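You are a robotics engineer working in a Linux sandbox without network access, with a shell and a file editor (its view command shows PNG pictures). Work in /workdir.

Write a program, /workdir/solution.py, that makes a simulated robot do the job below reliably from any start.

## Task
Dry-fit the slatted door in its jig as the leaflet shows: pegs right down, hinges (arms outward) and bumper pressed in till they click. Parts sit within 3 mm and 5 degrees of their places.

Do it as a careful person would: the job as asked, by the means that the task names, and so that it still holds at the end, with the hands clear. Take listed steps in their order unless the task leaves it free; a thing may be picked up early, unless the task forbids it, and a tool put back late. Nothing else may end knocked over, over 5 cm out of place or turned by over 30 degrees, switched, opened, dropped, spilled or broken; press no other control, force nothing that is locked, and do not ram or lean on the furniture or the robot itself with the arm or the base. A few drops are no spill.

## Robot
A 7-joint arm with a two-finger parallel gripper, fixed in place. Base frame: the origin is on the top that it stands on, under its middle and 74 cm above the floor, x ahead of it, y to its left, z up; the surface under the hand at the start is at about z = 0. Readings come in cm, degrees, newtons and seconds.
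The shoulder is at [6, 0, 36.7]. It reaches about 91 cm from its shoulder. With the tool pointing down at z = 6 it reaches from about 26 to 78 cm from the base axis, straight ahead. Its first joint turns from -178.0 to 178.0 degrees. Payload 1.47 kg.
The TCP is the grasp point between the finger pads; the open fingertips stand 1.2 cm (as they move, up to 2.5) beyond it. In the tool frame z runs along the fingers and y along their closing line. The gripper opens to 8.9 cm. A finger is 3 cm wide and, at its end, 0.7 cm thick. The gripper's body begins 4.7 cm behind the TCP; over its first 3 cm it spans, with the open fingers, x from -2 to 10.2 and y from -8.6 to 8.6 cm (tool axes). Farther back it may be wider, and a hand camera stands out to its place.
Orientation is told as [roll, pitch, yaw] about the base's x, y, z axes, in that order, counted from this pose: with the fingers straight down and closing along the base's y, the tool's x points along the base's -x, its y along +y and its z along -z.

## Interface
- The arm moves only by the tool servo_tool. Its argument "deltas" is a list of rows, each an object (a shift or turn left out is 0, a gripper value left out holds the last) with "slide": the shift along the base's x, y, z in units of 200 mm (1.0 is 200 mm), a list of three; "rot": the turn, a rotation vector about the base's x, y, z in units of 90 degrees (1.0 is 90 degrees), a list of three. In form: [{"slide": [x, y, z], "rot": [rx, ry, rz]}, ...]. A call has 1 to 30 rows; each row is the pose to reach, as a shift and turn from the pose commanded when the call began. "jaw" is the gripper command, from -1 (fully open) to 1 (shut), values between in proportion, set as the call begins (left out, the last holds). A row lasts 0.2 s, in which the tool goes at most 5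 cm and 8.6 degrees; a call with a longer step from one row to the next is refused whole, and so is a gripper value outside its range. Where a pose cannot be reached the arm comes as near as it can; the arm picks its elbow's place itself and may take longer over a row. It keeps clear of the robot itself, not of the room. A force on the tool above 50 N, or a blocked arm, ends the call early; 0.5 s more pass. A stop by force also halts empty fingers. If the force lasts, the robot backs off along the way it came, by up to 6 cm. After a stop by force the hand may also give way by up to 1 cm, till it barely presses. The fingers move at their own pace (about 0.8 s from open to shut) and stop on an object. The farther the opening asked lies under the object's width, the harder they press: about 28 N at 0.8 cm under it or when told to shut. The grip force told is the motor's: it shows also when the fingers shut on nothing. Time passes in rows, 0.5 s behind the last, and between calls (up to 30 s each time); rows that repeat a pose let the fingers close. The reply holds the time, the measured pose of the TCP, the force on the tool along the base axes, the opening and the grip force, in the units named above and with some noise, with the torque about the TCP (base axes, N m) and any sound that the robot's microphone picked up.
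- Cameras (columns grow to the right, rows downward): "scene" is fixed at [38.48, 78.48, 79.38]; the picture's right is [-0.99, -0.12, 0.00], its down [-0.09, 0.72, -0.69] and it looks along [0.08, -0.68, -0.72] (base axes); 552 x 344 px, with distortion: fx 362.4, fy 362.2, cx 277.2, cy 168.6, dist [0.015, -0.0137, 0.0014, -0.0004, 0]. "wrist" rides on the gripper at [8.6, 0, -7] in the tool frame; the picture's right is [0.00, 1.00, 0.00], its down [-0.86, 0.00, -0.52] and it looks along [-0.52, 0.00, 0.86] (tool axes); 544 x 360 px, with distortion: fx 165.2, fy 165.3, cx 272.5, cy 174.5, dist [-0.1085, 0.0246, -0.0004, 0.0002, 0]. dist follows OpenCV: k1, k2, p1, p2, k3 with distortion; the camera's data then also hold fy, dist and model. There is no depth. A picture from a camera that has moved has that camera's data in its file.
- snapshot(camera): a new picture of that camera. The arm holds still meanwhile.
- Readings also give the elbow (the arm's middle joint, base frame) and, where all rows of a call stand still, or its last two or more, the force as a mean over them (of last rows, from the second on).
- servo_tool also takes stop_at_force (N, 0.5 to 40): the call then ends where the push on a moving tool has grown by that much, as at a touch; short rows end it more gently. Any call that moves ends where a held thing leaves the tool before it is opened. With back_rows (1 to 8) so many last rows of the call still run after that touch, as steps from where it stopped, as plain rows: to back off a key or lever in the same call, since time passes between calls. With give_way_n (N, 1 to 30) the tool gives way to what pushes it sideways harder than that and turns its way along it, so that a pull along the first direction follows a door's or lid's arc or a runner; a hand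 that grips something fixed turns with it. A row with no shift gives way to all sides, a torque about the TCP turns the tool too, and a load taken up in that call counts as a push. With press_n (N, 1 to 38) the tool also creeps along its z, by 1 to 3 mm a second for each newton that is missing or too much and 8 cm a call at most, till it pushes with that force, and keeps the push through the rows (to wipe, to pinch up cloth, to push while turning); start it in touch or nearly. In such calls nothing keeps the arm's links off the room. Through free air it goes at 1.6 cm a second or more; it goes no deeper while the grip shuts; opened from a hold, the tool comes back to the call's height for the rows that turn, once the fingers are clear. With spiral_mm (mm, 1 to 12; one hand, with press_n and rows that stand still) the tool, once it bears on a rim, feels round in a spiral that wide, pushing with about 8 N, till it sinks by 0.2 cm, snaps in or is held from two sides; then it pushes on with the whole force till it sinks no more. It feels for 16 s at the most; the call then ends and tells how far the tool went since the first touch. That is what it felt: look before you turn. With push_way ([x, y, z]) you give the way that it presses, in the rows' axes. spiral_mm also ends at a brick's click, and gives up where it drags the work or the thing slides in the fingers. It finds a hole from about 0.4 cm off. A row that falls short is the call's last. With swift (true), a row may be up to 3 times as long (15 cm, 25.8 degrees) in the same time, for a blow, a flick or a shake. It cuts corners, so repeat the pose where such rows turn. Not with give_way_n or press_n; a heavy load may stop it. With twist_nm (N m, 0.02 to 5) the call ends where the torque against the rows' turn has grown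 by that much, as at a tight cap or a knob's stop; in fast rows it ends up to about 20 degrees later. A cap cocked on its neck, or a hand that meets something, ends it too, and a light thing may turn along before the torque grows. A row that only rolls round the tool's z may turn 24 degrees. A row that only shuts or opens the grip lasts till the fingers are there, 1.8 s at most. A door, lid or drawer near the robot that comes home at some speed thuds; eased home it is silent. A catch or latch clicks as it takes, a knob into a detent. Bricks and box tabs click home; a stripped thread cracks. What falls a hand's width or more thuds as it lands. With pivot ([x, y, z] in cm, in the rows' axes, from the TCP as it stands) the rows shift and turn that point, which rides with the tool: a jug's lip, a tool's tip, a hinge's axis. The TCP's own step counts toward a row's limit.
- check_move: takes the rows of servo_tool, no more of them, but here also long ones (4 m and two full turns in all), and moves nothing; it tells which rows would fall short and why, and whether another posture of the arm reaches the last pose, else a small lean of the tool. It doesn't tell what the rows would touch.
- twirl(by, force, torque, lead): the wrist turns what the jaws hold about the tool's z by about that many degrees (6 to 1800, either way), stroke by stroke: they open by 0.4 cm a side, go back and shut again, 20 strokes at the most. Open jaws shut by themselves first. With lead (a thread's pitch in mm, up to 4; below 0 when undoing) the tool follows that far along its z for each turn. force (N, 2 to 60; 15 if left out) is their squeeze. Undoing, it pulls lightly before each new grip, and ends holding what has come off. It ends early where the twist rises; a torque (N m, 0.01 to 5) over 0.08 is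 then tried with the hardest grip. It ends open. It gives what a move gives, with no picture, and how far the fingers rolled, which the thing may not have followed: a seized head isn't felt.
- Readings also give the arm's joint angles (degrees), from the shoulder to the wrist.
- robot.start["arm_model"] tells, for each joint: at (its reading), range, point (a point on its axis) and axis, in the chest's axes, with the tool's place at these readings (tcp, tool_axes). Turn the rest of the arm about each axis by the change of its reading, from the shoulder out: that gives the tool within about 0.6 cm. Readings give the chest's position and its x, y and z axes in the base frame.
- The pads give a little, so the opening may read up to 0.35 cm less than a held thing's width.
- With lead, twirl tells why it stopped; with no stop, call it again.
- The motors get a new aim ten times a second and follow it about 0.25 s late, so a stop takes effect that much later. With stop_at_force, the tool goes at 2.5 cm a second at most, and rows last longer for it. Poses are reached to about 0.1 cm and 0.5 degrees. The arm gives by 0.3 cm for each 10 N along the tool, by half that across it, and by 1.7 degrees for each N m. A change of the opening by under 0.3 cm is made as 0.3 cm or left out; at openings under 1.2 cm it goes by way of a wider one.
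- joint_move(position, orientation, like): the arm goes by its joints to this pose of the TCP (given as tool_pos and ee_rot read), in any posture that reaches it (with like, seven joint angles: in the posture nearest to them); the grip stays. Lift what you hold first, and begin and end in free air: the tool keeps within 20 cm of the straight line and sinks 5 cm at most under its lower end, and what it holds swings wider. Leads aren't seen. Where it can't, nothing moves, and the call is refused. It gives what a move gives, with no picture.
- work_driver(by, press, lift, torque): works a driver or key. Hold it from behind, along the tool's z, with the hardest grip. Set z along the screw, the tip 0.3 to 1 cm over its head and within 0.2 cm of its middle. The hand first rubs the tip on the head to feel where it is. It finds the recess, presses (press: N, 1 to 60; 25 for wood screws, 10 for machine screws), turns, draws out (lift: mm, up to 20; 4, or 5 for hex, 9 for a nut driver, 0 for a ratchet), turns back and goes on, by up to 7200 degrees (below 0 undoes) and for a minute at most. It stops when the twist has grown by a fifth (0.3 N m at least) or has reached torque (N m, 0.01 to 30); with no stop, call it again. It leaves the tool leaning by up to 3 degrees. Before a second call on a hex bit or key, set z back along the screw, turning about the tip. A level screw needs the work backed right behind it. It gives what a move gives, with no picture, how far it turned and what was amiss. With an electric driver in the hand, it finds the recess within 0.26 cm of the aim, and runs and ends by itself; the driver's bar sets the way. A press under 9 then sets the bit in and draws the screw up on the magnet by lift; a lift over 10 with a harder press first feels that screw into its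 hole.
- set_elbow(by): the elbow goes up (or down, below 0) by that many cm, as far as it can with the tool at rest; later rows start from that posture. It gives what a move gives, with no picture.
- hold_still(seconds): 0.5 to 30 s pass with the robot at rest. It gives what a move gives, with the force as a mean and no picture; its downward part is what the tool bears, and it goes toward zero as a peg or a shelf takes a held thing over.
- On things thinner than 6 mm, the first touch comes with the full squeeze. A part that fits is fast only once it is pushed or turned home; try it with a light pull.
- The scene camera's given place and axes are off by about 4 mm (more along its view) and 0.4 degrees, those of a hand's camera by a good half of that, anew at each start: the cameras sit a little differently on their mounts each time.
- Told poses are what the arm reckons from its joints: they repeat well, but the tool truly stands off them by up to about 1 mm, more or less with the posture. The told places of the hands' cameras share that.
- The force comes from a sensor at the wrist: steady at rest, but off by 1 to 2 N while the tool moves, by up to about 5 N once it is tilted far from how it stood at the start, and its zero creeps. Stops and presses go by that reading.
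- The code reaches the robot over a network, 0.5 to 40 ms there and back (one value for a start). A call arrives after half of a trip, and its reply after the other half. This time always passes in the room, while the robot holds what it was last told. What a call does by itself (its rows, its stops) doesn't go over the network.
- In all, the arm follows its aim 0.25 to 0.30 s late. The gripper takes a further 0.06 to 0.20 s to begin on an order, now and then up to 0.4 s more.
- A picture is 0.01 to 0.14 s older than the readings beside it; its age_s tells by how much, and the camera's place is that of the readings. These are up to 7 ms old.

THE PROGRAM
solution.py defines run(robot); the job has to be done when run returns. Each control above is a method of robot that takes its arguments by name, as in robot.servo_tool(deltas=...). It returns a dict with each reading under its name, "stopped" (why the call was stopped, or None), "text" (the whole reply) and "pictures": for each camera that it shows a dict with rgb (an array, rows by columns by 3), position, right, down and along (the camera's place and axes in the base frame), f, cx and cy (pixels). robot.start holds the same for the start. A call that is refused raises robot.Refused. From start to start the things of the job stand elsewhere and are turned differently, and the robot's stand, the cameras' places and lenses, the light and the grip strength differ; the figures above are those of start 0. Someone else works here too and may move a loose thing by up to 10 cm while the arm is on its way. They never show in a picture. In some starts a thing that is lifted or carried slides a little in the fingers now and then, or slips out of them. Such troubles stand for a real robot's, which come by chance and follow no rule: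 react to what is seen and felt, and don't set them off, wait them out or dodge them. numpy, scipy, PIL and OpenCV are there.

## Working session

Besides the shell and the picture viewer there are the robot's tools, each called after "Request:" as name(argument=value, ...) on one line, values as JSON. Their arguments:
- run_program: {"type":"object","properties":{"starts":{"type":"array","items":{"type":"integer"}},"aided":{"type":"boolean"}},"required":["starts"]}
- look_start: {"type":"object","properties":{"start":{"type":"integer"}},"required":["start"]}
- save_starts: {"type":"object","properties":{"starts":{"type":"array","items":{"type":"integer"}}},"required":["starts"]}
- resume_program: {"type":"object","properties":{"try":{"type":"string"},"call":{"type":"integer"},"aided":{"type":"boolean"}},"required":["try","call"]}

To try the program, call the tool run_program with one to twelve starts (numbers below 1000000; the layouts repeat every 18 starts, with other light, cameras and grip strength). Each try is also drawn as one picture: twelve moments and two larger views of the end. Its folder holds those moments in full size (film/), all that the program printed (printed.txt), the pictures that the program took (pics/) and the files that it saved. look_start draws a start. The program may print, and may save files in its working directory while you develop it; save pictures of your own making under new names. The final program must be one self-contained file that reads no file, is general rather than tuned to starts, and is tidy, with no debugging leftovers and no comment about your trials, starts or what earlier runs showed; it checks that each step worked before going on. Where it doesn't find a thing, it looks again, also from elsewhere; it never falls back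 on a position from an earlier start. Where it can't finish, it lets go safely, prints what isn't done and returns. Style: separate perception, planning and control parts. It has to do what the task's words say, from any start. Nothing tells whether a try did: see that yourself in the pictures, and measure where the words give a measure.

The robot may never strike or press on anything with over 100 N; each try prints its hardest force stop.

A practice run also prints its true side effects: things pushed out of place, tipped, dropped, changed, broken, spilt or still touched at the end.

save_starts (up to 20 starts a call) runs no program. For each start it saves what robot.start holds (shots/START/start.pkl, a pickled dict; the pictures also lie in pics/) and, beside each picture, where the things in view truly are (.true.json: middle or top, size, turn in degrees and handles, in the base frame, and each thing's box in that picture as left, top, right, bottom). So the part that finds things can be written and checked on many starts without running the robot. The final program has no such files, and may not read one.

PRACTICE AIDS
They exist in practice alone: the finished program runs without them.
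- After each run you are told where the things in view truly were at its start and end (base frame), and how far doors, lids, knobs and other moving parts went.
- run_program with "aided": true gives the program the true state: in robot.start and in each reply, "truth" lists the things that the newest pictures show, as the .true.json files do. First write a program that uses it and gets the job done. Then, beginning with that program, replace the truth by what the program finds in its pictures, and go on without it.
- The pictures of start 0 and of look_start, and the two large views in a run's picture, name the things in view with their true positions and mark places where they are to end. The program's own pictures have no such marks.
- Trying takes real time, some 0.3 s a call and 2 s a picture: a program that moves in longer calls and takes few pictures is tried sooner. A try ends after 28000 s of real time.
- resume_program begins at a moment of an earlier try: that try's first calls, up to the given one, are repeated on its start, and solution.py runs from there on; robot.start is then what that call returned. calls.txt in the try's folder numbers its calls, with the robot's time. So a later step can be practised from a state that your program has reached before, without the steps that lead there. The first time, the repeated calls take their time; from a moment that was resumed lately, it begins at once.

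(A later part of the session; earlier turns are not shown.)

```bash
cd /workdir && cat src/30_bench.py src/40_kin.py src/45_room.py src/48_grasps.py
```

```text
# ======================================================================================
# Perception: the kinds of parts, their seats in the jig, and what is on the bench
# ======================================================================================

# Stretches of the bench in the jig's frame: x0, x1, y0, y1.
FRAME_SIDE, SLAT_SIDE, JIG_TOP = (-60, -14, -20, 18), (14, 56, -24, 19), (-14, 14, -24, 20)


def resting(shape, attitude):
    """The shape in this attitude on the ground, with its middle over the origin."""
    x, y, _ = apply(attitude, shape.middle)
    return shift(-x, -y, -apply(attitude, shape.cloud)[:, 2].min()) @ attitude


def lying(shape, roll, middle):
    """The shape on its side, rolled about its z axis, with its middle as low as it gets."""
    poses = (resting(shape, turn(Y, tilt) @ turn(Z, roll)) for tilt in range(72, 109, 3))
    return min(poses, key=lambda pose: apply(pose, middle)[2])


class Kind:
    """A kind of part. It is sought in its sockets on the slat board, then in its rests, spun in steps;
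    a sighting counts from the score trust on. entry is how far above its seat it may first touch."""

    def __init__(self, name, shape, count, home, rests, spin, trust, entry, sockets=()):
        self.name, self.shape, self.count, self.home = name, shape, count, home
        self.rests = [resting(shape, rest) for rest in rests]
        self.spin, self.trust, self.entry, self.sockets = spin, trust, entry, sockets
        self.is_small = bool(sockets)


HINGE_STILES = Kind("hinge stile", HINGE_STILE, 1, FRAME_SIDE, [UPRIGHT], 2, 0.58, 0.62)
BUMPER_STILES = Kind("bumper stile", BUMPER_STILE, 1, FRAME_SIDE, [UPRIGHT], 2, 0.52, 0.62)
RAILS = Kind("rail", RAIL, 2, FRAME_SIDE, [UPRIGHT], 2, 0.48, 0.9)
SLATS = Kind("slat", SLAT, 5, SLAT_SIDE, [UPRIGHT], 3, 0.46, 1.2)
PEGS = Kind("peg", PEG, 4, SLAT_SIDE, [UPRIGHT, turn(Y, 90)], 12, 0.28, 1.8,
            [shift(x, -4.5, 3.0) for x in (-10, -6, -2, 2)])
HINGES = Kind("hinge", HINGE, 2, SLAT_SIDE,
              [UPRIGHT] + [lying(HINGE, roll, (-0.2, 0, 1.8)) for roll in range(0, 360, 30)], 10, 0.36, 0.95,
              [shift(x, -11.5, 2.5) for x in (-7.5, 1.5)])
BUMPERS = Kind("bumper", BUMPER, 1, SLAT_SIDE, [UPRIGHT, turn(Y, 90)], 20, 0.33, 0.9, [shift(9, -11.5, 2.5)])
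KINDS = (HINGE_STILES, BUMPER_STILES, RAILS, SLATS, PEGS, HINGES, BUMPERS)


class Part(Body):
    def __init__(self, kind, pose):
        super().__init__(kind.shape, pose)
        self.kind, self.score, self.seat, self.is_level = kind, 0.0, None, False

    @property
    def middle(self):
        return apply(self.pose, self.shape.middle)


class Seat:
    """Where a part belongs in the jig. It follows its bearers: (seat, spot in the jig's frame)."""

    def __init__(self, kind, drawn, bearers=()):
        self.kind, self.drawn, self.bearers, self.part = kind, drawn, bearers, None

    def pose(self, jig):
        step = np.zeros(6)
        if self.bearers:
            drawn = np.array([spot for _, spot in self.bearers], float)
            truly = np.array([apply(inverse(jig.pose) @ seat.part.pose @ inverse(seat.drawn), spot)
                              for seat, spot in self.bearers])
            step[:2] = (truly - drawn).mean(0)[:2]
            if not self.kind.shape.is_round:
                step[5] = np.radians(wrap(heading(truly[1] - truly[0]) - heading(drawn[1] - drawn[0])))
        return jig.pose @ moved(self.drawn, step)


def leaflet_steps():
    """The seats in the leaflet's order."""
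    left = Seat(HINGE_STILES, shift(-9.5, 0, 2.9))
    right = Seat(BUMPER_STILES, shift(9.5, 0, 2.9) @ HALF_TURN)
    rails = {y: Seat(RAILS, shift(0, y, 2.9), [(left, (-9.5, y, 2.9)), (right, (9.5, y, 2.9))])
             for y in (13.75, -13.75)}
    pegs = [Seat(PEGS, shift(x, y, 3.8), [(stile, (x, y, 2.9)), (rails[y], (x, y, 3.8))])
            for y in rails for x, stile in ((-9.5, left), (9.5, right))]
    slats = [Seat(SLATS, shift(0, y, 3.18), [(left, (-7.5, y, 3.8)), (right, (7.5, y, 3.8))]) for y in SLAT_ROWS]
    hinges = [Seat(HINGES, shift(-10.2, y, 3.8), [(left, (-10.2, y + end, 3.8)) for end in (-1, 1)])
              for y in (7.8, -7.8)]
    bumper = Seat(BUMPERS, shift(10.1, 0, 3.8), [(right, (10.1, 0, 3.8))])
    return [left, right, *rails.values(), *pegs, *slats, *hinges, bumper]


class Bench:
    """The jig, the boards and the parts, as last seen."""

    def __init__(self):
        self.jig, self.boards, self.parts = None, [], []
        self.seats = leaflet_steps()

    @property
    def fixtures(self):
        return [self.jig, *self.boards]

    @property
    def bodies(self):
        return self.fixtures + self.parts

    @property
    def landmarks(self):
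        """What stands still and shows sharp edges."""
        return ([body for body in self.fixtures if body.shape is not FRAME_BOARD]
                + [part for part in self.parts if part.seat and not part.kind.is_small])

    def sockets(self, kind):
        return [board.pose @ socket for board in self.boards if board.shape is SLAT_BOARD for socket in kind.sockets]

    def at(self, x, y, z=0.0):
        return apply(self.jig.pose, (x, y, z))

    def around(self, point, reach):
        """The stretch of the bench within reach of a point."""
        x, y, _ = apply(inverse(self.jig.pose), point)
        return x - reach, x + reach, y - reach, y + reach

    def loose(self, kind):
        return [part for part in self.parts if part.kind is kind and not part.seat]

    def missing(self, kind):
        return kind.count - sum(part.kind is kind for part in self.parts)

    def room(self, points, but=()):
        """How far each point stays from the table, the leaflet (it leans back behind the jig) and all else."""
        _, y, z = apply(inverse(self.jig.pose), points).T
        result = np.minimum(z, np.maximum((21.8 - y) * 0.866 + z * 0.5, z - 27))
        for body in self.bodies:
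            if body not in but:
                result = np.minimum(result, body.distance(points))
        return result

    def ground(self, spots):
        """The height of what a part would lie on, at these spots in the jig's frame."""
        points = apply(self.jig.pose, np.c_[spots.reshape(-1, 2), np.zeros(spots.size // 2)])
        heights = np.zeros(len(points))
        for height in (1.2, 2.0, 2.55, 3.8):
            for body in self.fixtures + [part for part in self.parts if part.seat]:
                heights[body.distance(points + (height - 0.3) * Z, 0) < 0] = height
        return heights.reshape(spots.shape[:-1])

    def rate(self, part, views, masks=None):
        """How well the views bear the part out at its pose, from 0 to 1."""
        return support(part, views, self.bodies, masks) * np.sqrt(colour_match(part, views, self.bodies))

    def rests_soundly(self, part):
        """Whether the part neither floats nor sticks in something."""
        room = self.room(apply(part.pose, part.shape.cloud), [part])
        return room.min() < 0.5 and np.mean(room < -0.3) < 0.1

    def level(self, part, views):
        """Sets the part upright on what is under it, if the views fit that as well."""
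        local = inverse(self.jig.pose) @ part.pose
        part.is_level = False
        if lean(local[:3, 2]) < 15:
            holes = [inverse(self.jig.pose) @ pose for pose in self.sockets(part.kind)]
            holes += [seat.drawn for seat in self.seats if seat.kind is part.kind]
            heights = [hole[2, 3] for hole in holes if np.linalg.norm(hole[:3, 3] - local[:3, 3]) < 0.7]
            heights.append(self.ground(apply(local, part.shape.cloud)[:, :2]).max() + part.kind.rests[0][2, 3])
            trial = Part(part.kind, self.jig.pose @ frame(local[:3, 0], Z, (*local[:2, 3], heights[0])))
            others = [body for body in self.bodies if body is not part]
            fit(trial, views, FLAT, (3, 2), others)
            if abs(heights[0] - local[2, 3]) < 0.6 and support(trial, views, others) > 0.92 * support(part, views, others):
                part.pose, part.is_level = trial.pose, True

    def refit(self, part, views):
        """Follows a known part into new views. Returns whether they show it."""
        before = part.pose
        fit(part, views, FLAT if part.is_level else spread(0.3, 0.3, 5, 5), (4, 3, 2), self.bodies)
        part.score = self.rate(part, views)
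        if part.score < part.kind.trust:
            part.pose = before
        return part.score >= part.kind.trust

    def candidates(self, kind, views, limits, count, close=False):
        """The likeliest parts of a kind in a stretch, besides the known ones; best first.
        Close up they may be several poses of one thing."""
        def apart(pose, other):
            if close:
                return shape.apart(pose, other) > min(2.5, 0.5 * shape.radius)
            return np.linalg.norm(apply(pose, shape.middle) - apply(other, shape.middle)) > min(3, shape.radius)

        shape = kind.shape
        chart = Chart(views, self.jig.pose, limits, 0.1 + 0.6 * shape.step, shape.radius, self.parts, self.fixtures)
        spins = np.arange(0, 180 if len(shape.twins) > 1 else 360, kind.spin)
        found = []
        for _, pose in chart.search(shape, kind.rests, spins, count, apart, self.ground):
            part = Part(kind, pose)
            fit(part, views, spread(1, 0.5, 10, 10), (4, 3, 2), self.bodies)
            if self.rests_soundly(part):
                part.score = self.rate(part, views, chart.masks)
                found.append(part)
        return sorted(found, key=lambda part: -part.score)

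    def in_sockets(self, kind, views):
        """The parts of a kind that the views show standing in their sockets."""
        found = []
        for socket in self.sockets(kind):
            part = Part(kind, socket)
            if all(np.linalg.norm(other.middle - part.middle) > 1 for other in self.parts):
                fit(part, views, spread(0.08, 0.02, 0.03, 5), (3, 2), self.bodies)
                part.score = self.rate(part, views)
                found.append(part)
        return found

    def adopt(self, found, views, share=1.0):
        """Takes in, while any are missing, the found parts that score this share of their trust."""
        new = []
        for part in found:
            alone = all(other.distance(apply(part.pose, part.shape.cloud)).min() > -0.25
                        and np.linalg.norm(other.middle - part.middle) > 0.8 for other in self.parts if not other.seat)
            if self.missing(part.kind) and part.score > share * part.kind.trust and alone:
                self.level(part, views)
                self.parts.append(part)
                new.append(part)
        return new


# ======================================================================================
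# Planning: what the arm can reach, and with how much room
# ======================================================================================

FINGERS_DOWN = turn(Y, 180)


def tool_pose(place, facing, pitch=0.0):
    """The tool at a place, its camera looking toward a heading, its fingers swung that way by pitch."""
    return shift(*place) @ turn(Z, facing) @ turn(Y, -pitch) @ FINGERS_DOWN


def backed(tool, distance):
    return tool @ shift(z=-distance)


class Kinematics:
    """The arm's joints, from the model that the robot gives at the start."""

    def __init__(self, start):
        model = start["arm_model"]
        chest = frame(start["chest axes"][0], start["chest axes"][2], start["chest position"])
        self.zero, self.limits = np.array(model["at"]), np.array(model["range"])
        self.points = apply(chest, model["point"])
        self.axes = unit(np.array(model["axis"]) @ chest[:3, :3].T)
        self.tool = chest @ frame(model["tool_axes"][0], model["tool_axes"][2], model["tcp"])
        self.shoulder = self.points[1]

    def outward(self, point):
        """The level way from the shoulder to a point."""
        return (point - self.shoulder) * (1, 1, 0)

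    def chain(self, joints):
        """The tool's pose, and each joint's place and axis."""
        rotation, offset = np.eye(3), np.zeros(3)
        points, axes = np.zeros((7, 3)), np.zeros((7, 3))
        for k, angle in enumerate(np.radians(joints - self.zero)):
            points[k], axes[k] = rotation @ self.points[k] + offset, rotation @ self.axes[k]
            rotation = rotation @ cv2.Rodrigues(self.axes[k] * angle)[0]
            offset = points[k] - rotation @ self.points[k]
        pose = shift(*offset)
        pose[:3, :3] = rotation
        return pose @ self.tool, points, axes

    def solve(self, pose, seed):
        """The joints near the seed that reach the pose with the elbow's swing held, or None."""
        joints = np.array(seed, float)
        for _ in range(60):
            tool, points, axes = self.chain(joints)
            error = np.r_[pose[:3, 3] - tool[:3, 3], 20 * cv2.Rodrigues(pose[:3, :3] @ tool[:3, :3].T)[0].ravel()]
            if np.abs(error).max() < 0.02:
                return joints
            rates = np.r_[np.cross(axes, tool[:3, 3] - points).T, 20 * axes.T]
            rates[:, 2] = 0
            step = np.degrees(rates.T @ np.linalg.solve(rates @ rates.T + 0.3 * np.eye(6), error))
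            joints += step / max(1, np.abs(step).max() / 20)
            joints[3] = max(joints[3], 24)
        return None

    def slack(self, joints):
        """By how many degrees the joints stay inside their ranges."""
        margins = np.minimum(joints - self.limits[:, 0], self.limits[:, 1] - joints)
        return min((margins - (0, 0, 0, 0, 10, 0, 10)).min() - 2, joints[3] - 32)

    def posture(self, pose):
        """The joints that reach the pose with the elbow up and the wrist twisted least, or None."""
        toward = pose[:3, 3] - 24.7 * pose[:3, 2] - self.shoulder
        if np.linalg.norm(toward) > 72.6:
            return None
        bearing = heading(toward)
        spin = wrap(bearing - heading(pose[:3, 1]) - 90)
        for wrist in (0, 70, -70):
            joints = self.solve(pose, (bearing, 25, 0, 115, wrist, 40, spin - wrist))
            if joints is not None:
                joints[4:] = wrap(joints[4:])
                if self.slack(joints) > 0 and abs(joints[4]) < 135:
                    return joints
        return None

    def route(self, joints, start, goal, goal_joints):
        """Tool poses along the straight line from start to goal, turning as the joints best allow."""
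        count = int(max(np.abs(goal_joints - joints).max() / 5, gap(start, goal)[0] / 2.5, 1))
        shares = np.arange(1, count + 1) / count
        rough = [self.chain(joints + share * (goal_joints - joints))[0] for share in np.r_[0, shares]]
        swept = sum(np.degrees(difference(b, a)[5]) for a, b in zip(rough, rough[1:]))
        whole = goal[:3, :3] @ start[:3, :3].T
        spin = np.degrees(np.arctan2(whole[1, 0] - whole[0, 1], whole[0, 0] + whole[1, 1]))
        spin += 360 * np.round((swept - spin) / 360)
        rest = difference(turn(Z, -spin) @ goal, start)[3:]
        nearest = min(26, *(np.linalg.norm(self.outward(end[:3, 3])) for end in (start, goal)))
        poses = []
        for share in shares:
            pose = turn(Z, share * spin) @ twist(np.r_[0, 0, 0, share * rest]) @ start
            pose[:3, 3] = start[:3, 3] + share * (goal[:3, 3] - start[:3, 3])
            out = self.outward(pose[:3, 3])
            pose[:3, 3] += unit(out) * max(0, nearest - np.linalg.norm(out))
            poses.append(pose)
        return poses


FULLY_OPEN = 8.9
WRIST_CAMERA = np.array([8.6, 0, -7])
HAND_BODY = np.concatenate([box_points((-2.2, 2.2, -6, 6, -8, -4.7), 1.5), box_points((-3.9, 3.9, -6.4, 6.4, -16, -7.7), 2),
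                            box_points((6.8, 10.3, -1.8, 1.8, -10, -5), 1.2), box_points((-6.8, -4, -2, 2, -15, -9.5), 2),
                            box_points((-4.6, 4.6, -4.6, 4.6, -30, -16), 3.1)])


def finger_points(opening):
    """Points on the fingers and their links, in the tool's frame."""
    tip, half = finger_reach(opening), opening / 2
    one = np.concatenate([box_points((-1.5, 1.5, half, half + 0.7, tip - 3.6, tip), 0.6),
                          box_points((-1.1, 1.1, half + 0.7, half + 1.2, tip - 3.6, tip - 1.2), 0.8),
                          box_points((-1.9, 1.9, half + 0.4, half + 2.0, tip - 5.8, tip - 3.9), 1.3),
                          box_points((-2, 2, half, 5.6 + 0.34 * opening, -7.7, min(-4.7, tip - 6)), 1.4)])
    return np.r_[one, one * (1, -1, 1)]


def hand_points(opening):
    return np.r_[HAND_BODY, finger_points(opening)]


class Grasp:
    """A way to take a part: the tool comes to entry (in the part's frame) with that opening,
    and once it has shut to width the part stands at held (in the tool's frame)."""

    def __init__(self, entry, opening, held, width, cost):
        self.entry, self.opening, self.held, self.width, self.cost = entry, opening, held, width, cost


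def grasps_of(shape, closings, spots, pitches, depths, rolls=(0,), spare=0.65):
    """Grasps whose fingertips go a depth past a spot, pitched about the closing line from the part's top.
    With a roll the fingers come askew about the part's z axis and turn the part as they shut."""
    skin, grasps = shape.skin(0.7 * shape.step), []

    def between(tips, margin):
        local = apply(inverse(tips), skin)
        return local[(np.abs(local[:, 0]) < 1.5 + margin) & (local[:, 2] < margin)]

    def tool_at(tips, points, width):
        return tips @ shift(0, (points[:, 1].min() + points[:, 1].max()) / 2, -finger_reach(width))

    for closing, spot, pitch, depth in itertools.product(closings, np.array(spots, float), pitches, depths):
        way = apply(turn(closing, pitch), -Z)
        tips = frame(np.cross(closing, way), way, spot + depth * way)
        sure, maybe = between(tips, -0.1), between(tips, 0.15)
        if len(sure) < 4 or np.ptp(maybe[:, 1]) - np.ptp(sure[:, 1]) > 0.1 or sure[:, 2].min() < -5:
            continue
        width = np.ptp(sure[:, 1])
        faces = [sure[np.abs(sure[:, 1] - side) < 0.05] for side in (sure[:, 1].min(), sure[:, 1].max())]
        bearing = min(np.ptp(face[:, ::2], axis=0).sum() for face in faces)
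        cost = 2 / (0.2 + bearing) + 0.1 * np.linalg.norm((spot - shape.middle)[:2]) + 0.025 * min(abs(pitch), 30)
        for roll, flip in itertools.product(rolls, (np.eye(4), HALF_TURN)):
            askew = shift(*spot) @ turn(Z, roll) @ shift(*-spot) @ tips
            swept = between(askew, 0.15)
            grasps.append(Grasp(tool_at(askew, swept, width) @ flip, np.ptp(swept[:, 1]) + 2 * spare,
                                inverse(tool_at(tips, sure, width) @ flip), width, cost + 0.025 * abs(roll)))
    return sorted(grasps, key=lambda grasp: grasp.cost)


def either_way(*values):
    return sorted({sign * value for value in values for sign in (1, -1)})


def stile_grasps(shape):
    return grasps_of(shape, [X], [(0, y, 0.9) for y in either_way(0, 2.09, 4.18, 6.26)], either_way(0, 15), (0.95, 0.6))


FROM_ABOVE = {
    HINGE_STILES: stile_grasps(HINGE_STILE),
    BUMPER_STILES: stile_grasps(BUMPER_STILE),
    RAILS: grasps_of(RAIL, [Y], [(x, 0, 0.9) for x in either_way(0, 2, 4)], either_way(0, 15), (0.95, 0.6)),
    SLATS: grasps_of(SLAT, [Y], [(x, 0, 0.58) for x in either_way(0, 2.5, 4.8)], either_way(0, 15), (0.85, 0.5), spare=0.55),
    PEGS: grasps_of(PEG, [Y], [(0, 0, 1.8)], either_way(0, 10, 20), (1.4, 1.0)),
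    HINGES: grasps_of(HINGE, [X, Y], [(-0.5, 0, 5.03)], either_way(0, 15), (2.1,)),
    BUMPERS: grasps_of(BUMPER, [Y], [(0, 0, 0.98)], either_way(0, 10), (0.72, 0.5)),
}
FROM_THE_SIDE = {
    PEGS: grasps_of(PEG, [Y], [(0, 0, z) for z in (0, 0.8, 1.5)], either_way(30, 45, 60, 90), (-0.9, -0.6, -0.3, 0, 0.25)),
    HINGES: grasps_of(HINGE, [X, Y], [(-0.45, 0, 3.6)], either_way(35, 45, 55, 65, 75, 90), (-0.3, 0.1, 0.5, 0.9),
                      either_way(0, 12, 24), spare=0.5),
    BUMPERS: grasps_of(BUMPER, [Y], [(x, 0, 0.5) for x in either_way(0, 0.4, 0.8, 1.2)], either_way(30, 37, 45, 90),
                       (-0.45, -0.3, -0.15, 0, 0.15, 0.3, 0.55)),
}
```

```bash
cd /workdir && cat src/50_plan.py src/60_arm.py x_dev.py dv.py build.sh
```

```text
class Move:
    """A planned pick and place: the part taken as standing at stance, and set down at target."""

    def __init__(self, part, grasp, stance, target, cost):
        self.part, self.grasp, self.stance, self.target, self.cost = part, grasp, stance, target, cost


class Planner:
    """Chooses where to look from, how to take a part, and which way to go."""

    def __init__(self, kinematics, bench):
        self.kinematics, self.bench = kinematics, bench

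    def posture(self, tool):
        """The joints for a pose of the tool, if it is within reach and the arm keeps off everything."""
        joints = self.kinematics.posture(tool)
        if joints is None or self.bench.jig is None:
            return joints
        places = self.kinematics.chain(joints)[1][2:6]
        links = np.concatenate([np.linspace(a, b, 6) for a, b in zip(places, places[1:])])
        return joints if self.bench.room(links, self.bench.bodies).min() > 7 else None

    def lookout(self, point, height, now, earlier=()):
        """A pose of the tool that shows the point from about that high, unlike the earlier views."""
        options = []
        for facing, ahead, aside in itertools.product(range(0, 360, 30), (-0.1, 0.15, 0.45), either_way(0, 0.45, 0.9)):
            spun = turn(Z, heading(self.bench.jig.pose[:3, 0]) + facing)
            ray = apply(spun, (ahead, aside, -1))
            cost = 3 * (ahead - 0.15) ** 2 + aside ** 2 + 0.25 * (1 + spun[:3, 0] @ now[:3, 0])
            for view in earlier:
                cost += 1.2 * np.exp(-(np.linalg.norm(unit(ray) - unit(point - view.eye)) / 0.4) ** 2)
                cost += 0.4 * max(0, -spun[:3, 0] @ view.tool[:3, 0]) ** 2
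            for more in (0, 3, 7):
                tool = shift(*(point - (height + more) * ray)) @ spun @ FINGERS_DOWN @ shift(*-WRIST_CAMERA)
                options.append((cost + 0.15 * more, tool))
        hand = hand_points(FULLY_OPEN)
        for _, tool in sorted(options, key=lambda option: option[0]):
            if self.bench.room(apply(tool, hand)).min() > 1.5 and self.posture(tool) is not None:
                return tool
        return None

    def path(self, joints, start, goal, goal_joints, opening, part=None):
        """Poses from start to goal: up, across as low as is safe, and down. part is in the hand."""
        points = hand_points(opening)
        if part:
            points = np.r_[points, apply(inverse(start) @ part.pose, part.shape.cloud)]
        lowest = min(start[2, 3], goal[2, 3])
        margin, floor = (1.0, 4.5) if part else (1.5, 9.5)
        for height in lowest + np.array([0, 1, 2, 3, 4.5, 6, 8, 11, 15, 20]):
            up, over = (raised(end, max(0, height - end[2, 3])) for end in (start, goal))
            route = [up, *self.kinematics.route(joints, up, over, goal_joints)]
            swept = np.concatenate([apply(pose, points) for pose in route])
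            if swept[:, 2].min() > floor and self.bench.room(swept, [part]).min() > margin:
                break
        return route + [goal]

    def _tightness(self, tool, grasp, part, at, least=0.08):
        """What it costs to come in or go out with the open hand around the part; None where there is no room."""
        fingers = finger_points(grasp.opening)
        near = np.r_[finger_points(grasp.width), fingers, fingers - 1.5 * Z, fingers - 3.5 * Z]
        room = self.bench.room(apply(tool, near), [part]).min()
        if room < least:
            return None
        body = np.r_[HAND_BODY, fingers[fingers[:, 2] < -1.5]]
        far = min(self.bench.room(apply(tool, body), [part]).min(), Body(part.shape, at).distance(apply(tool, body)).min())
        if far < 0.5:
            return None
        joints = self.posture(tool)
        if joints is None or self.posture(backed(tool, 5)) is None:
            return None
        return 2 * max(0, 0.3 - room) + 0.5 * max(0, 1.2 - far) + 0.03 * max(0, 15 - self.kinematics.slack(joints))

    def stances(self, part):
        """The poses that the part may be taken to stand at."""
        if not part.shape.is_round:
            return [part.pose]
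        axis = part.pose[:3, 2]
        if lean(axis) < 25 or lean(axis) > 155:
            axis = axis * np.sign(axis[2]) if len(part.shape.twins) > 1 else axis
            return [frame(self.bench.jig.pose[:3, 0], axis, part.place) @ turn(Z, spin) for spin in (0, 90, 45, 135)]
        return [frame(-Z, axis, part.place) @ twin for twin in part.shape.twins]

    def move(self, part, grasps, targets, most_tilt=80):
        """The cheapest way to bring the part to one of the targets (pose, cost), or None."""
        best, tried = None, 0
        for grasp, stance in itertools.product(grasps, self.stances(part)):
            if tried > 24 or best and (grasp.cost > best.cost or tried > 8):
                break
            tool = stance @ grasp.entry
            ends = [(cost + self._strain(target @ inverse(grasp.held), tool), target) for target, cost in targets
                    if lean(-(target @ inverse(grasp.held))[:3, 2]) < most_tilt]
            taking = self._tightness(tool, grasp, part, stance) if ends and lean(-tool[:3, 2]) < 70 else None
            if taking is None:
                continue
            for cost, target in sorted(ends, key=lambda end: end[0])[:8]:
                leaving = self._tightness(target @ inverse(grasp.held), grasp, part, target)
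                if leaving is not None:
                    tried += 1
                    cost += grasp.cost + taking + leaving
                    if not best or cost < best.cost:
                        best = Move(part, grasp, stance, target, cost)
                    break
        return best

    def _strain(self, tool, before):
        """What a pose of the tool costs: fingers that point back at the robot, and turning on the way."""
        out = unit(self.kinematics.outward(tool[:3, 3]))
        return 0.5 * (np.linalg.norm(tool[:2, 2]) - tool[:3, 2] @ out) + gap(tool, before)[1] / 600

    def into_seat(self, part, seat):
        pose = seat.pose(self.bench.jig)
        if part.shape.is_round:
            targets = [(pose @ turn(Z, spin), 0.2 * (spin % 90 > 0)) for spin in range(0, 360, 45)]
        else:
            targets = [(pose @ twin, 0) for twin in part.shape.twins if twin[2, 2] > 0]
        return self.move(part, FROM_ABOVE[part.kind], targets)

    def free_spots(self, part):
        """Open places on the boards, handy for the arm; best first."""
        spots = []
        disc = patch(-1, 1, -1, 1, 0, 0.25) * (part.shape.radius + 2.5)
        for board in self.bench.boards:
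            for spot in apply(board.pose, patch(-7, 7, -9, 9, 1.2, 3.5)):
                if self.bench.room(spot + disc + Z, [part]).min() > 0.9:
                    handy = abs(np.linalg.norm(self.kinematics.outward(spot)) - 48)
                    spots.append((handy + 0.2 * np.linalg.norm(spot - part.place), spot))
        return [spot for _, spot in sorted(spots, key=lambda entry: entry[0])]

    def stand_up(self, part):
        """A move that stands a lying part on its foot in an open place."""
        targets = [(shift(*spot) @ turn(Z, spin) @ part.kind.rests[0], 0.1 * rank)
                   for rank, spot in enumerate(self.free_spots(part)[:2]) for spin in range(0, 360, 30)]
        return self.move(part, FROM_THE_SIDE[part.kind], targets, 76)

    def lay_out(self, part):
        """A move that lays a part in an open place, with its top toward the robot."""
        targets = []
        for spot in self.free_spots(part)[:2]:
            inward = heading(-self.kinematics.outward(spot))
            for rest, off in itertools.product(part.kind.rests[1:], (0, 30, -30)):
                rolls = np.arange(0, 360, 180) if part.shape.is_round else [0]
                targets += [(shift(*spot) @ turn(Z, inward + off) @ rest @ turn(Z, roll), abs(off) / 100) for roll in rolls]
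        return self.move(part, FROM_THE_SIDE[part.kind], targets, 40)

    def drag(self, part):
        """The tool's pose for pressing the shut fingertips on a far part, and the way to draw it nearer."""
        top = part.shape.high[2] * Z
        long = np.eye(3)[np.argmax(part.shape.high)]
        for pitch, along in itertools.product((0, 15, 25, 32, 40, 48), (0, 2.5, -2.5, 5, -5)):
            spot = apply(part.pose, top + along * long)
            out = self.kinematics.outward(spot)
            tool = tool_pose(spot, heading(-out), -pitch) @ shift(1.5 * (pitch > 0), 0, -finger_reach(0))
            way = -unit(out) * np.clip(np.linalg.norm(out) - 66, 5, 16)
            if self.posture(tool) is not None and self.posture(backed(tool, 3)) is not None:
                cloud = apply(part.pose, part.shape.cloud)
                others = [other for other in self.bench.parts if other is not part] + [self.bench.jig]
                for share in (1, 0.75, 0.5, 0.3):
                    swept = np.concatenate([cloud + step * way for step in np.linspace(0.2, share, 5)])
                    if all(other.distance(swept).min() > 0.7 for other in others):
                        return tool, share * way
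        return None


# ======================================================================================
# Control: the arm and the gripper
# ======================================================================================

class Setback(Exception):
    """A step did not work out; the job looks afresh and tries again."""


class Arm:
    """Moves the tool. pose is where it is read to be, aim is where it was last told to be."""

    def __init__(self, robot):
        self.robot, self.kinematics = robot, Kinematics(robot.start)
        self.mounts = {"wrist": Mount(), "scene": Mount()}
        self.clicks = 0
        self._read(robot.start)
        self.aim = self.pose

    def _read(self, reply):
        self.reply, self.stopped = reply, reply["stopped"]
        self.pose = shift(*reply["tool_pos"])
        self.pose[:3, :3] = Rotation.from_euler("xyz", reply["ee_rot"], degrees=True).as_matrix()
        self.pose = self.pose @ FINGERS_DOWN
        self.joints, self.opening = np.array(reply["joint angles"]), reply["grip_width"]
        self.force = np.array(reply.get("mean force", reply["contact_force"]))
        self.clicks += "click" in reply["text"].lower()

    def view(self, camera="wrist", picture=None):
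        picture = picture or self.robot.snapshot(camera=camera)["pictures"][camera]
        if camera == "wrist":
            return View(picture, self.mounts[camera], self.pose, self.opening)
        return View(picture, self.mounts[camera])

    def _rows(self, poses):
        steps = [difference(pose, self.aim) for pose in poses]
        return [{"slide": (step[:3] / 20).tolist(), "rot": (step[3:] / (np.pi / 2)).tolist()} for step in steps]

    def _servo(self, poses, **options):
        """Runs up to 30 rows. Returns whether they all ran."""
        start = self.aim
        self._read(self.robot.servo_tool(deltas=self._rows(poses), **options))
        self.aim = poses[-1]
        trace(options, len(poses), self)  #dev
        if self.stopped or gap(self.pose, self.aim)[0] > 1.6:
            way = unit(poses[-1][:3, 3] - start[:3, 3])
            self.aim = shift(*(way * (way @ (self.pose[:3, 3] - self.aim[:3, 3])))) @ self.aim
            off, askew = gap(self.pose, self.aim)
            if off > 0.3 or askew > 1.0:
                self.aim = self.pose
            return False
        return True

    def follow(self, waypoints, pace=3.5, **options):
        """Goes through the poses at up to pace cm a row. Returns whether it got to the last."""
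        poses, last = [], self.aim
        for waypoint in waypoints:
            distance, angle = gap(waypoint, last)
            count, step = int(max(distance / pace, angle / 8)) + 1, difference(waypoint, last)
            poses += [moved(last, step * k / count) for k in range(1, count + 1)]
            last = waypoint
        return all(self._servo(poses[k:k + 30], **options) for k in range(0, len(poses), 30))

    def line(self, goal, pace=3.5, **options):
        return self.follow([goal], pace, **options)

    def feel(self, goal, force=4.0, pace=0.1):
        """Goes slowly toward the goal. Returns whether it touched something on the way."""
        return not self.line(goal, pace, stop_at_force=force)

    def settle(self, goal, within=0.025, degrees=0.13, tries=6):
        """Works the joints' stiction out till the read pose is the goal."""
        for _ in range(tries):
            off, askew = gap(self.pose, goal)
            if off < within and askew < degrees:
                break
            step = difference(goal, self.pose)
            self._servo([moved(self.aim, np.r_[0.7 * step[:3], 0.45 * step[3:] * (askew >= degrees)])])

    def grip(self, opening):
        self._servo([self.aim], jaw=float(np.clip(1 - 2 * opening / FULLY_OPEN, -1, 1)))

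    def press(self, force, rows=5, **options):
        """Pushes straight down with a force. The aim creeps meanwhile, so it is taken up afresh."""
        start = self.pose
        self._servo([self.aim] * rows, press_n=force, push_way=[0, 0, -1], **options)
        self.aim = self.pose
        return start[2, 3] - self.pose[2, 3]

    def raise_elbow(self):
        try:
            self._read(self.robot.set_elbow(by=25))
        except self.robot.Refused:
            pass

    def wait(self, seconds=0.5):
        self._read(self.robot.hold_still(seconds=seconds))

    def repose(self, goal, joints):
        """Goes to the goal by the joints, ending in the given posture. Returns whether it did."""
        angles = Rotation.from_matrix((goal @ FINGERS_DOWN)[:3, :3]).as_euler("xyz", degrees=True)
        try:
            self._read(self.robot.joint_move(position=goal[:3, 3].tolist(), orientation=angles.tolist(),
                                             like=joints.tolist()))
        except self.robot.Refused:
            return False
        arrived = not self.stopped and gap(self.pose, goal)[0] < 0.5
        self.aim = goal if arrived else self.pose
        return arrived


import time as _time, traceback as _tb, warnings as _w
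_w.simplefilter('ignore')
LIMIT = 99
_log = []; _state = {'n': 0, 'call': 0}
def log(*a):
    with open('log.txt', 'a') as f: print(_state['call'], *a, file=f)
def ps(p): return '[%.2f %.2f %.2f | %.1f %.1f %.1f]' % (*p[:3, 3], *Rotation.from_matrix(p[:3, :3]).as_euler('xyz', degrees=True))
def brief(bench, parts): return ' '.join('%.2f(%.1f,%.1f,%.1f T%.0f)' % (c.score, *apply(inverse(bench.jig.pose), c.middle), lean(c.pose[:3, 2])) for c in parts)
def trace(options, n, arm):
    with open('trace.txt', 'a') as f: print(_state['call'], n, options, ps(arm.aim), arm.reply['tool_pos'], arm.force, arm.opening, arm.joints, arm.stopped, arm.reply['text'].split('\n')[0][:200] if not arm.reply['text'].startswith('time') else '', [l for l in arm.reply['text'].split('\n') if 'sound' in l or 'click' in l], file=f)
def report(scout):
    b = scout.bench
    log('jig', ps(b.jig.pose), 'mount', ps(scout.arm.mounts['wrist'].pose), [ps(inverse(b.jig.pose) @ x.pose) for x in b.boards])
    for k in KINDS: log('  ', k.name, brief(b, [p for p in b.parts if p.kind is k]))
def snap(name, views, parts, bench):
    ims = []
    for v in views:
        im = cv2.resize((255 * (v.rgb / 255.) ** .8).astype(np.uint8), None, fx=2, fy=2, interpolation=cv2.INTER_CUBIC)
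        for b in parts:
            px = v.outline(b, bench.bodies)[1]
            for u in ((px + .5) * 2 - .5).round().astype(int): im[u[1]:u[1] + 2, u[0]:u[0] + 2] = (0, 255, 0)
        if parts and parts[0].kind.is_small:
            im = cv2.getRectSubPix(im, (300, 300), tuple(np.clip(v.pixels(parts[0].middle) * 2, 0, (1087, 719)).round()))
        ims.append(im[::-1, ::-1, ::-1])
    cv2.imwrite('s%04d_%s.jpg' % (_state['call'], name.replace(' ', '_')), np.hstack(ims))
    import pickle
    with open('s%04d.pkl' % _state['call'], 'wb') as f:
        pickle.dump(dict(name=name, views=[dict(call=v.call, drift=v.drift, tool=v.tool, opening=v.opening) for v in views], mount=views[0].mount.pose, grey=views[0].mount.grey, jig=bench.jig.pose,
                         boards=[(x.shape is SLAT_BOARD, x.pose) for x in bench.boards], parts=[(p.kind.name, p.pose, p.seat and bench.seats.index(p.seat), p.is_level) for p in bench.parts], focus=[(p.kind.name, p.pose) for p in parts]), f)
class _Counted:
    def __init__(self, robot): self._r, self.start, self.Refused = robot, robot.start, robot.Refused
    def __getattr__(self, name):
        def call(**k):
            _state['call'] += 1
            return getattr(self._r, name)(**k)
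        return call
_view = Arm.view
def _view2(self, *a, **k):
    v = _view(self, *a, **k); v.call = _state['call']; v.opening = self.opening; return v
Arm.view = _view2
_run = run
def run(robot):
    t = _time.time(); c = _time.process_time()
    try: _run(_Counted(robot))
    except Exception: print(_tb.format_exc()[-900:]); log(_tb.format_exc())
    print('calls', _state['call'], 'real %.0f cpu %.0f' % (_time.time() - t, _time.process_time() - c), 'setbacks', open('log.txt').read().count('SETBACK'))
import glob,json,os,pickle,time,sys
import dl
from dl import save,loadpic
_src=''.join(open(f).read() for f in sorted(glob.glob('/workdir/src/*.py')))
exec(compile(_src,'src','exec'))
_s,_c=np.sin(np.radians(31.1)),np.cos(np.radians(31.1))
CAM0=frame((0,1,0),(-_s,0,_c),(8.6,0,-7))
def mkview(f,mount,opening=8.9):
    p=loadpic(f)
    if 'scene' in f: return View(p,mount)
    told=frame(p['right'],p['along'],p['position'])
    return View(p,mount,told@inverse(CAM0),opening)
def flat(x,y,z,yaw): return shift(x,y,z)@turn(Z,yaw)
def draw(view,bodies,others=(),s=3,box=None,flip=True,gam=0.8,cols=None):
    im=cv2.resize((255*(view.rgb/255.)**gam).astype(np.uint8),None,fx=s,fy=s,interpolation=cv2.INTER_CUBIC)
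    for k,b in enumerate(bodies):
        _,px,_n,_t=view.outline(b,list(bodies)+list(others))
        for u in ((px+.5)*s-.5).round().astype(int): im[u[1]:u[1]+2,u[0]:u[0]+2]=(cols[k] if cols else (0,255,0))
    if box is not None:
        c=view.pixels(np.array(box[0]))*s; h=int(box[1]*s)
        im=cv2.getRectSubPix(im,(2*h,2*h),tuple(np.clip(c,0,np.array(im.shape[1::-1])).round()))
    return im[::-1,::-1] if flip else im
def tile(ims,n):
    ims=list(ims)
    while len(ims)%n: ims.append(ims[0]*0)
    return np.vstack([np.hstack(ims[i:i+n]) for i in range(0,len(ims),n)])
def ps(p): return '[%.2f %.2f %.2f | %.2f %.2f %.2f]'%(*p[:3,3],*Rotation.from_matrix(p[:3,:3]).as_euler('xyz',degrees=True))
def offs(items,sym=(1,),nmin=25):
    G={}
    for b,Vs,B in items:
      for v in Vs:
        pr=measure_edges(v,b,B,3)
        if pr is None: continue
        e,J,_=edge_errors(v,b,pr); J=J[:,:3]@b.pose[:3,:3]
        d,idx=cKDTree(b.shape.points).query(pr[0])
        for dd,i,ee,j,w in zip(d,idx,e,J,pr[3]):
            a=b.shape.along[i]; p=b.shape.points[i]
            if w<0.3 or dd>1e-6 or np.abs(a).max()<0.9999 or abs(b.shape.out[i]).max()>0.99: continue
            ax=np.abs(a).argmax(); o=[k for k in range(3) if k!=ax]
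            sg=np.array([np.sign(p[k]) if k in sym else 1 for k in o])
            G.setdefault(('xyz'[ax],)+tuple(np.round(p[o]*sg,2)),[]).append(np.r_[j[o]*sg,ee])
    for k in sorted(G):
        A=np.array(G[k])
        if len(A)<nmin: continue
        w=np.ones(len(A))
        for _ in range(8):
            x=np.linalg.solve((A[:,:2].T*w)@A[:,:2]+np.eye(2)*50,(A[:,:2].T*w)@A[:,2]); r=A[:,2]-A[:,:2]@x; w=1/(1+(r/.7)**2)
        print('  %s(%.2f,%.2f)->(%.2f,%.2f) n%d'%(k[0],*k[1:],*(np.array(k[1:])+x),len(A)),end='')
    print()
#!/bin/sh
# usage: build.sh [extra file appended after the sources]
cd /workdir; cat src/*.py $1 > solution.py
```

View /workdir/runs/009_start0/s0062_check.jpg

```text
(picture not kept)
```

```bash
cd /workdir && sed -n 30,64p runs/009_start0/trace.txt | cut -c1-330; cat dl.py; ls runs/009_start0/pics | head -30; cat runs/009_start0/calls.txt | sed -n 1,70p | cut -c1-120 | awk 'NR%6==0'
```

```text
50 1 {} [55.47 1.00 5.97 | 179.9 0.1 -134.7] [55.49, 0.96, 6.02] [ 0.4 -0.1 -1.7] 5.0 [ 21.8  35.2 -19.5 120.9  25.1  27.7 118. ] None  []
51 1 {} [55.47 0.98 5.95 | 179.9 0.0 -134.7] [55.49, 0.96, 6.01] [ 0.5  0.  -1.7] 5.0 [ 21.8  35.2 -19.5 120.9  25.1  27.7 118. ] None  []
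52 1 {} [55.47 0.96 5.94 | 179.9 -0.0 -134.8] [55.51, 0.97, 5.94] [ 0.3 -0.3 -1.5] 5.0 [ 21.8  35.3 -19.4 120.9  25.1  27.7 118. ] None  []
53 17 {'stop_at_force': 4.5} [55.47 0.96 4.62 | 179.9 -0.0 -134.8] [55.48, 0.96, 5.2] [-0.5  0.2  0.6] 5.0 [ 21.4  36.4 -18.8 120.7  25.8  26.7 117.6] stopped in row 13: the force on the tool changed by as much as was asked; the commanded pose now lies on the row's line, as far along as the tool got  []
54 1 {'jaw': -0.4157303370786516} [55.47 0.96 5.20 | 179.9 -0.0 -134.8] [55.48, 0.96, 5.2] [ 0.05 -0.22  0.3 ] 6.26 [ 21.4  36.4 -18.8 120.7  25.8  26.7 117.6] None  []
55 5 {} [55.48 0.96 7.20 | 179.9 -0.0 -134.8] [55.45, 0.91, 7.22] [ 0.2 -0.1  0. ] 6.26 [ 22.7  33.4 -20.6 121.5  24.2  28.9 118.7] None  []
56 1 {} [55.48 0.96 10.20 | 179.9 -0.0 -134.8] [55.52, 0.92, 10.21] [ 0.2 -0.2 -0.2] 6.26 [ 24.7  29.3 -23.2 122.   21.5  32.5 120.6] None  []
58 1 {'jaw': -1.0} [55.48 0.96 10.20 | 179.9 -0.0 -134.8] [55.51, 0.92, 10.21] [ 0.2  -0.23 -0.2 ] 8.89 [ 24.7  29.3 -23.3 122.   21.5  32.6 120.7] None  []
59 30 {} [59.57 3.26 10.93 | 180.0 -0.0 20.4] [59.54, 3.31, 10.94] [ 0.   0.  -0.2] 8.89 [ -2.4  31.6   6.2 113.   -6.   35.5 -12.4] None  []
60 28 {} [63.37 5.40 9.93 | 180.0 0.0 164.9] [63.41, 5.41, 9.92] [0.7 0.  0.1] 8.89 [ -23.4   44.6   32.9  100.8  -32.9   44.4 -139.1] None  []
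63 6 {} [59.42 -2.96 15.93 | 180.0 0.0 134.9] [59.4, -2.96, 15.95] [ 0.3 -0.2 -0.1] 8.89 [ -15.4   25.8   13.   112.9   -8.5   42.1 -132.1] None  []
65 30 {} [62.90 -2.11 15.93 | 180.0 0.0 -12.8] [62.85, -2.12, 15.89] [ 0.2 -0.5  0.2] 8.89 [ 10.7  31.7 -14.4 103.7  10.3  45.9   4.1] None  []
66 25 {} [65.78 -1.41 15.93 | -180.0 0.0 -135.1] [65.74, -1.43, 15.96] [ 0.3 -0.1 -0.2] 8.89 [ 27.1  41.6 -35.1  94.6  28.5  53.1 116.2] None  []
69 5 {} [67.34 -7.67 16.94 | -180.0 0.0 -135.1] [67.26, -7.71, 16.98] [ 0.3 -0.1 -0.4] 8.89 [  4.9  39.5 -15.4  89.   12.2  53.2 120.5] None  []
71 16 {} [73.92 0.74 16.94 | 180.0 0.0 -45.1] [73.9, 0.71, 16.98] [ 0.3 -0.6  0. ] 8.89 [-0.5 52.3  2.  64.9 -1.9 63.  46.8] None  []
73 18 {} [69.77 -24.11 16.92 | 180.0 0.0 14.9] [69.73, -24.12, 16.88] [ 0.3  0.1 -0.2] 8.89 [-26.7  53.2  10.3  64.2  -9.3  63.3 -31.3] None  []
75 7 {} [72.87 -11.72 16.92 | 180.0 0.0 14.9] [72.82, -11.67, 16.91] [ 0.  -0.2  0.1] 8.89 [-17.6  52.6  12.9  65.6 -11.7  62.9 -19.2] None  []
77 12 {} [57.72 -7.41 14.98 | 180.0 0.0 14.9] [57.7, -7.4, 15.01] [ 0.2 -0.1 -0.1] 8.89 [-22.2  25.2  14.7 116.  -10.   39.9 -16. ] None  []
79 22 {} [55.88 -13.69 14.98 | 180.0 0.0 104.9] [55.85, -13.71, 14.96] [ 0.3  0.1 -0.3] 8.89 [ -43.1   27.    29.   116.7  -19.9   41.1 -106.3] None  []
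82 8 {} [44.54 -3.37 14.97 | 180.0 0.0 104.9] [44.47, -3.39, 15.01] [ 0.3 -0.1 -0.2] 8.89 [ -30.9    4.5   25.5  146.1   -4.3   29.9 -106.5] None  []
85 16 {} [51.87 10.80 14.97 | 180.0 0.0 44.9] [51.81, 10.79, 14.99] [ 0.3 -0.2 -0.1] 8.89 [ -8.   17.9  21.2 128.2 -11.4  35.5 -23.5] None  []
87 10 {} [42.48 0.92 16.97 | 180.0 0.0 -15.1] [42.45, 0.94, 17.0] [ 0.1 -0.3  0.1] 8.89 [-12.1  -3.   13.6 150.1   1.7  32.8  15.3] None  []
89 5 {} [50.06 2.43 15.93 | 180.0 0.0 -15.1] [50.0, 2.42, 15.92] [ 0.  -0.2 -0.1] 8.89 [-10.5  11.2  13.4 134.6  -4.3  34.5  21.4] None  []
91 21 {} [45.32 -2.09 15.93 | 180.0 0.0 74.9] [45.25, -2.05, 15.95] [0.1 0.2 0. ] 8.89 [-21.8   3.6  18.5 144.7  -1.9  31.7 -76.6] None  []
93 15 {} [23.28 17.87 15.00 | 180.0 0.0 74.9] [23.19, 17.8, 14.96] [ 0.6 -0.4 -0.4] 8.89 [ 13.9 -27.1  41.7 171.8  33.2  33.4 -51.1] None  []
96 23 {} [15.59 34.77 15.01 | 180.0 0.0 14.9] [15.54, 34.79, 15.0] [ 0.4 -0.2  0. ] 8.89 [-14.7  -4.5  90.8 151.2   8.8  29.1  53.1] None  []
98 3 {} [15.59 34.77 24.00 | 180.0 0.0 14.9] [15.52, 34.79, 24.05] [ 0.  -0.1  0. ] 8.89 [ 16.  -25.3  57.7 145.5  27.1  51.9  38.8] None  []
100 20 {} [15.59 34.77 15.01 | 180.0 0.0 14.9] [15.61, 34.77, 15.02] [0.5 0.  0. ] 8.89 [ 30.3   0.   44.3 151.2  -0.4  28.9  60.3] None  []
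103 10 {} [35.91 34.72 10.99 | 180.0 0.0 -45.1] [35.93, 34.67, 11.01] [ 0.5 -0.2 -0.2] 8.89 [ 28.3  22.2  19.9 130.8 -15.2  29.3 105.3] None  []
105 15 {} [35.28 38.51 10.99 | 180.0 0.0 14.9] [35.35, 38.49, 11.03] [ 0.5 -0.1 -0.2] 8.89 [ 22.2  28.   29.9 124.4 -25.4  33.4  55.6] None  []
108 22 {} [34.83 37.07 11.01 | 180.0 0.0 104.9] [34.88, 36.99, 10.99] [ 0.7  0.1 -0.5] 8.89 [ 14.   28.   36.8 127.4 -30.9  33.2 -30.9] None  []
111 18 {} [34.52 31.67 11.01 | 180.0 0.0 164.9] [34.59, 31.6, 11.01] [ 0.6  0.3 -0.5] 8.89 [  3.5  22.8  41.6 136.6 -31.6  29.6 -94. ] None  []
114 30 {} [54.35 7.48 14.45 | 180.0 0.0 -26.5] [54.43, 7.41, 14.42] [ 0.8  0.2 -0.3] 8.89 [ 12.4  20.3  -3.8 123.9   2.7  35.8  33. ] None  []
115 22 {} [68.71 -10.05 16.94 | 180.0 0.0 -165.1] [68.78, -10.04, 16.97] [ 0.6  0.  -0.1] 8.89 [ 12.3  46.3 -29.7  82.   24.8  58.4 142.2] None  []
118 16 {} [69.29 -4.89 16.94 | -180.0 0.0 -75.1] [69.35, -4.94, 16.92] [ 0.3 -0.2 -0.5] 8.89 [ 2.  42.2 -8.6 83.3  6.8 55.  67. ] None  []
import json,pickle,numpy as np,cv2,glob,os
def loadpic(png):
    p=json.load(open(png[:-4]+'.json'))
    for k in ('position','right','down','along','dist'): p[k]=np.array(p[k],float)
    p['rgb']=cv2.imread(png)[:,:,::-1].copy()
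    return p
def Rm(p): return np.array([p['right'],p['down'],p['along']])
def K(p): return np.array([[p['f'],0,p['cx']],[0,p['fy'],p['cy']],[0,0,1]])
def proj(p,X):
    X=np.asarray(X,float); c=(X-p['position'])@Rm(p).T
    x=c[...,0]/c[...,2]; y=c[...,1]/c[...,2]; r=x*x+y*y; k1,k2,p1,p2,k3=p['dist']
    g=1+k1*r+k2*r*r+k3*r**3
    return np.stack([p['f']*(x*g+2*p1*x*y+p2*(r+2*x*x))+p['cx'],p['fy']*(y*g+p1*(r+2*y*y)+2*p2*x*y)+p['cy']],-1)
def ray(p,uv):
    n=cv2.undistortPointsIter(np.array(uv,float).reshape(-1,1,2),K(p),p['dist'],None,None,(3,100,1e-9)).reshape(-1,2)
    return np.c_[n,np.ones(len(n))]@Rm(p)
def onz(p,uv,z):
    d=ray(p,uv); return p['position']+d*((z-p['position'][2])/d[:,2])[:,None]
def tri(ps,uvs):
    A=np.zeros((3,3));b=np.zeros(3)
    for p,uv in zip(ps,uvs):
        d=ray(p,uv)[0];d/=np.linalg.norm(d);M=np.eye(3)-np.outer(d,d);A+=M;b+=M@p['position']
    return np.linalg.solve(A,b)
def Rz(a):
    a=np.radians(a);return np.array([[np.cos(a),-np.sin(a),0],[np.sin(a),np.cos(a),0],[0,0,1]])
def ortho(p,c,yaw,xr,yr,z,s):
    xs=np.arange(xr[0],xr[1],1/s);ys=np.arange(yr[1],yr[0],-1/s)
    G=np.stack(list(np.meshgrid(xs,ys))+[np.zeros((len(ys),len(xs)))],-1)@Rz(yaw).T+[c[0],c[1],z]
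    uv=proj(p,G).astype(np.float32)
    return cv2.remap(p['rgb'],uv[...,0],uv[...,1],cv2.INTER_CUBIC)
def save(n,im): cv2.imwrite('/workdir/v/'+n+'.png',np.ascontiguousarray(im[:,:,::-1]) if im.ndim==3 else im)
def grid(im,xr,yr,s,step=1):
    im=np.ascontiguousarray(im); o=im.copy()
    for x in np.arange(np.ceil(xr[0]/step)*step,xr[1],step):
        u=int(round((x-xr[0])*s)); cv2.line(o,(u,0),(u,im.shape[0]),(0,255,255),1); cv2.putText(im,f'{x:g}',(u+1,10),0,0.35,(255,255,0),1)
    for y in np.arange(np.ceil(yr[0]/step)*step,yr[1],step):
        v=int(round((yr[1]-y)*s)); cv2.line(o,(0,v),(im.shape[1],v),(0,255,255),1); cv2.putText(im,f'{y:g}',(1,v-1),0,0.35,(255,255,0),1)
    return cv2.addWeighted(im,0.75,o,0.25,0)
000_scene.json
000_scene.png
000_wrist.json
000_wrist.png
003_scene.json
003_scene.png
008_wrist.json
008_wrist.png
010_wrist.json
010_wrist.png
013_wrist.json
013_wrist.png
015_wrist.json
015_wrist.png
021_wrist.json
021_wrist.png
026_wrist.json
026_wrist.png
028_wrist.json
028_wrist.png
031_wrist.json
031_wrist.png
033_wrist.json
033_wrist.png
036_wrist.json
036_wrist.png
038_wrist.json
038_wrist.png
042_wrist.json
042_wrist.png
6 8.8 s servo_tool
12 21.1 s servo_tool
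18 41.7 s servo_tool
24 54.1 s snapshot
30 67.4 s snapshot
36 87.2 s servo_tool
42 97.5 s servo_tool
48 104.1 s servo_tool
54 111.3 s servo_tool
60 129.3 s servo_tool
66 144.4 s servo_tool
```

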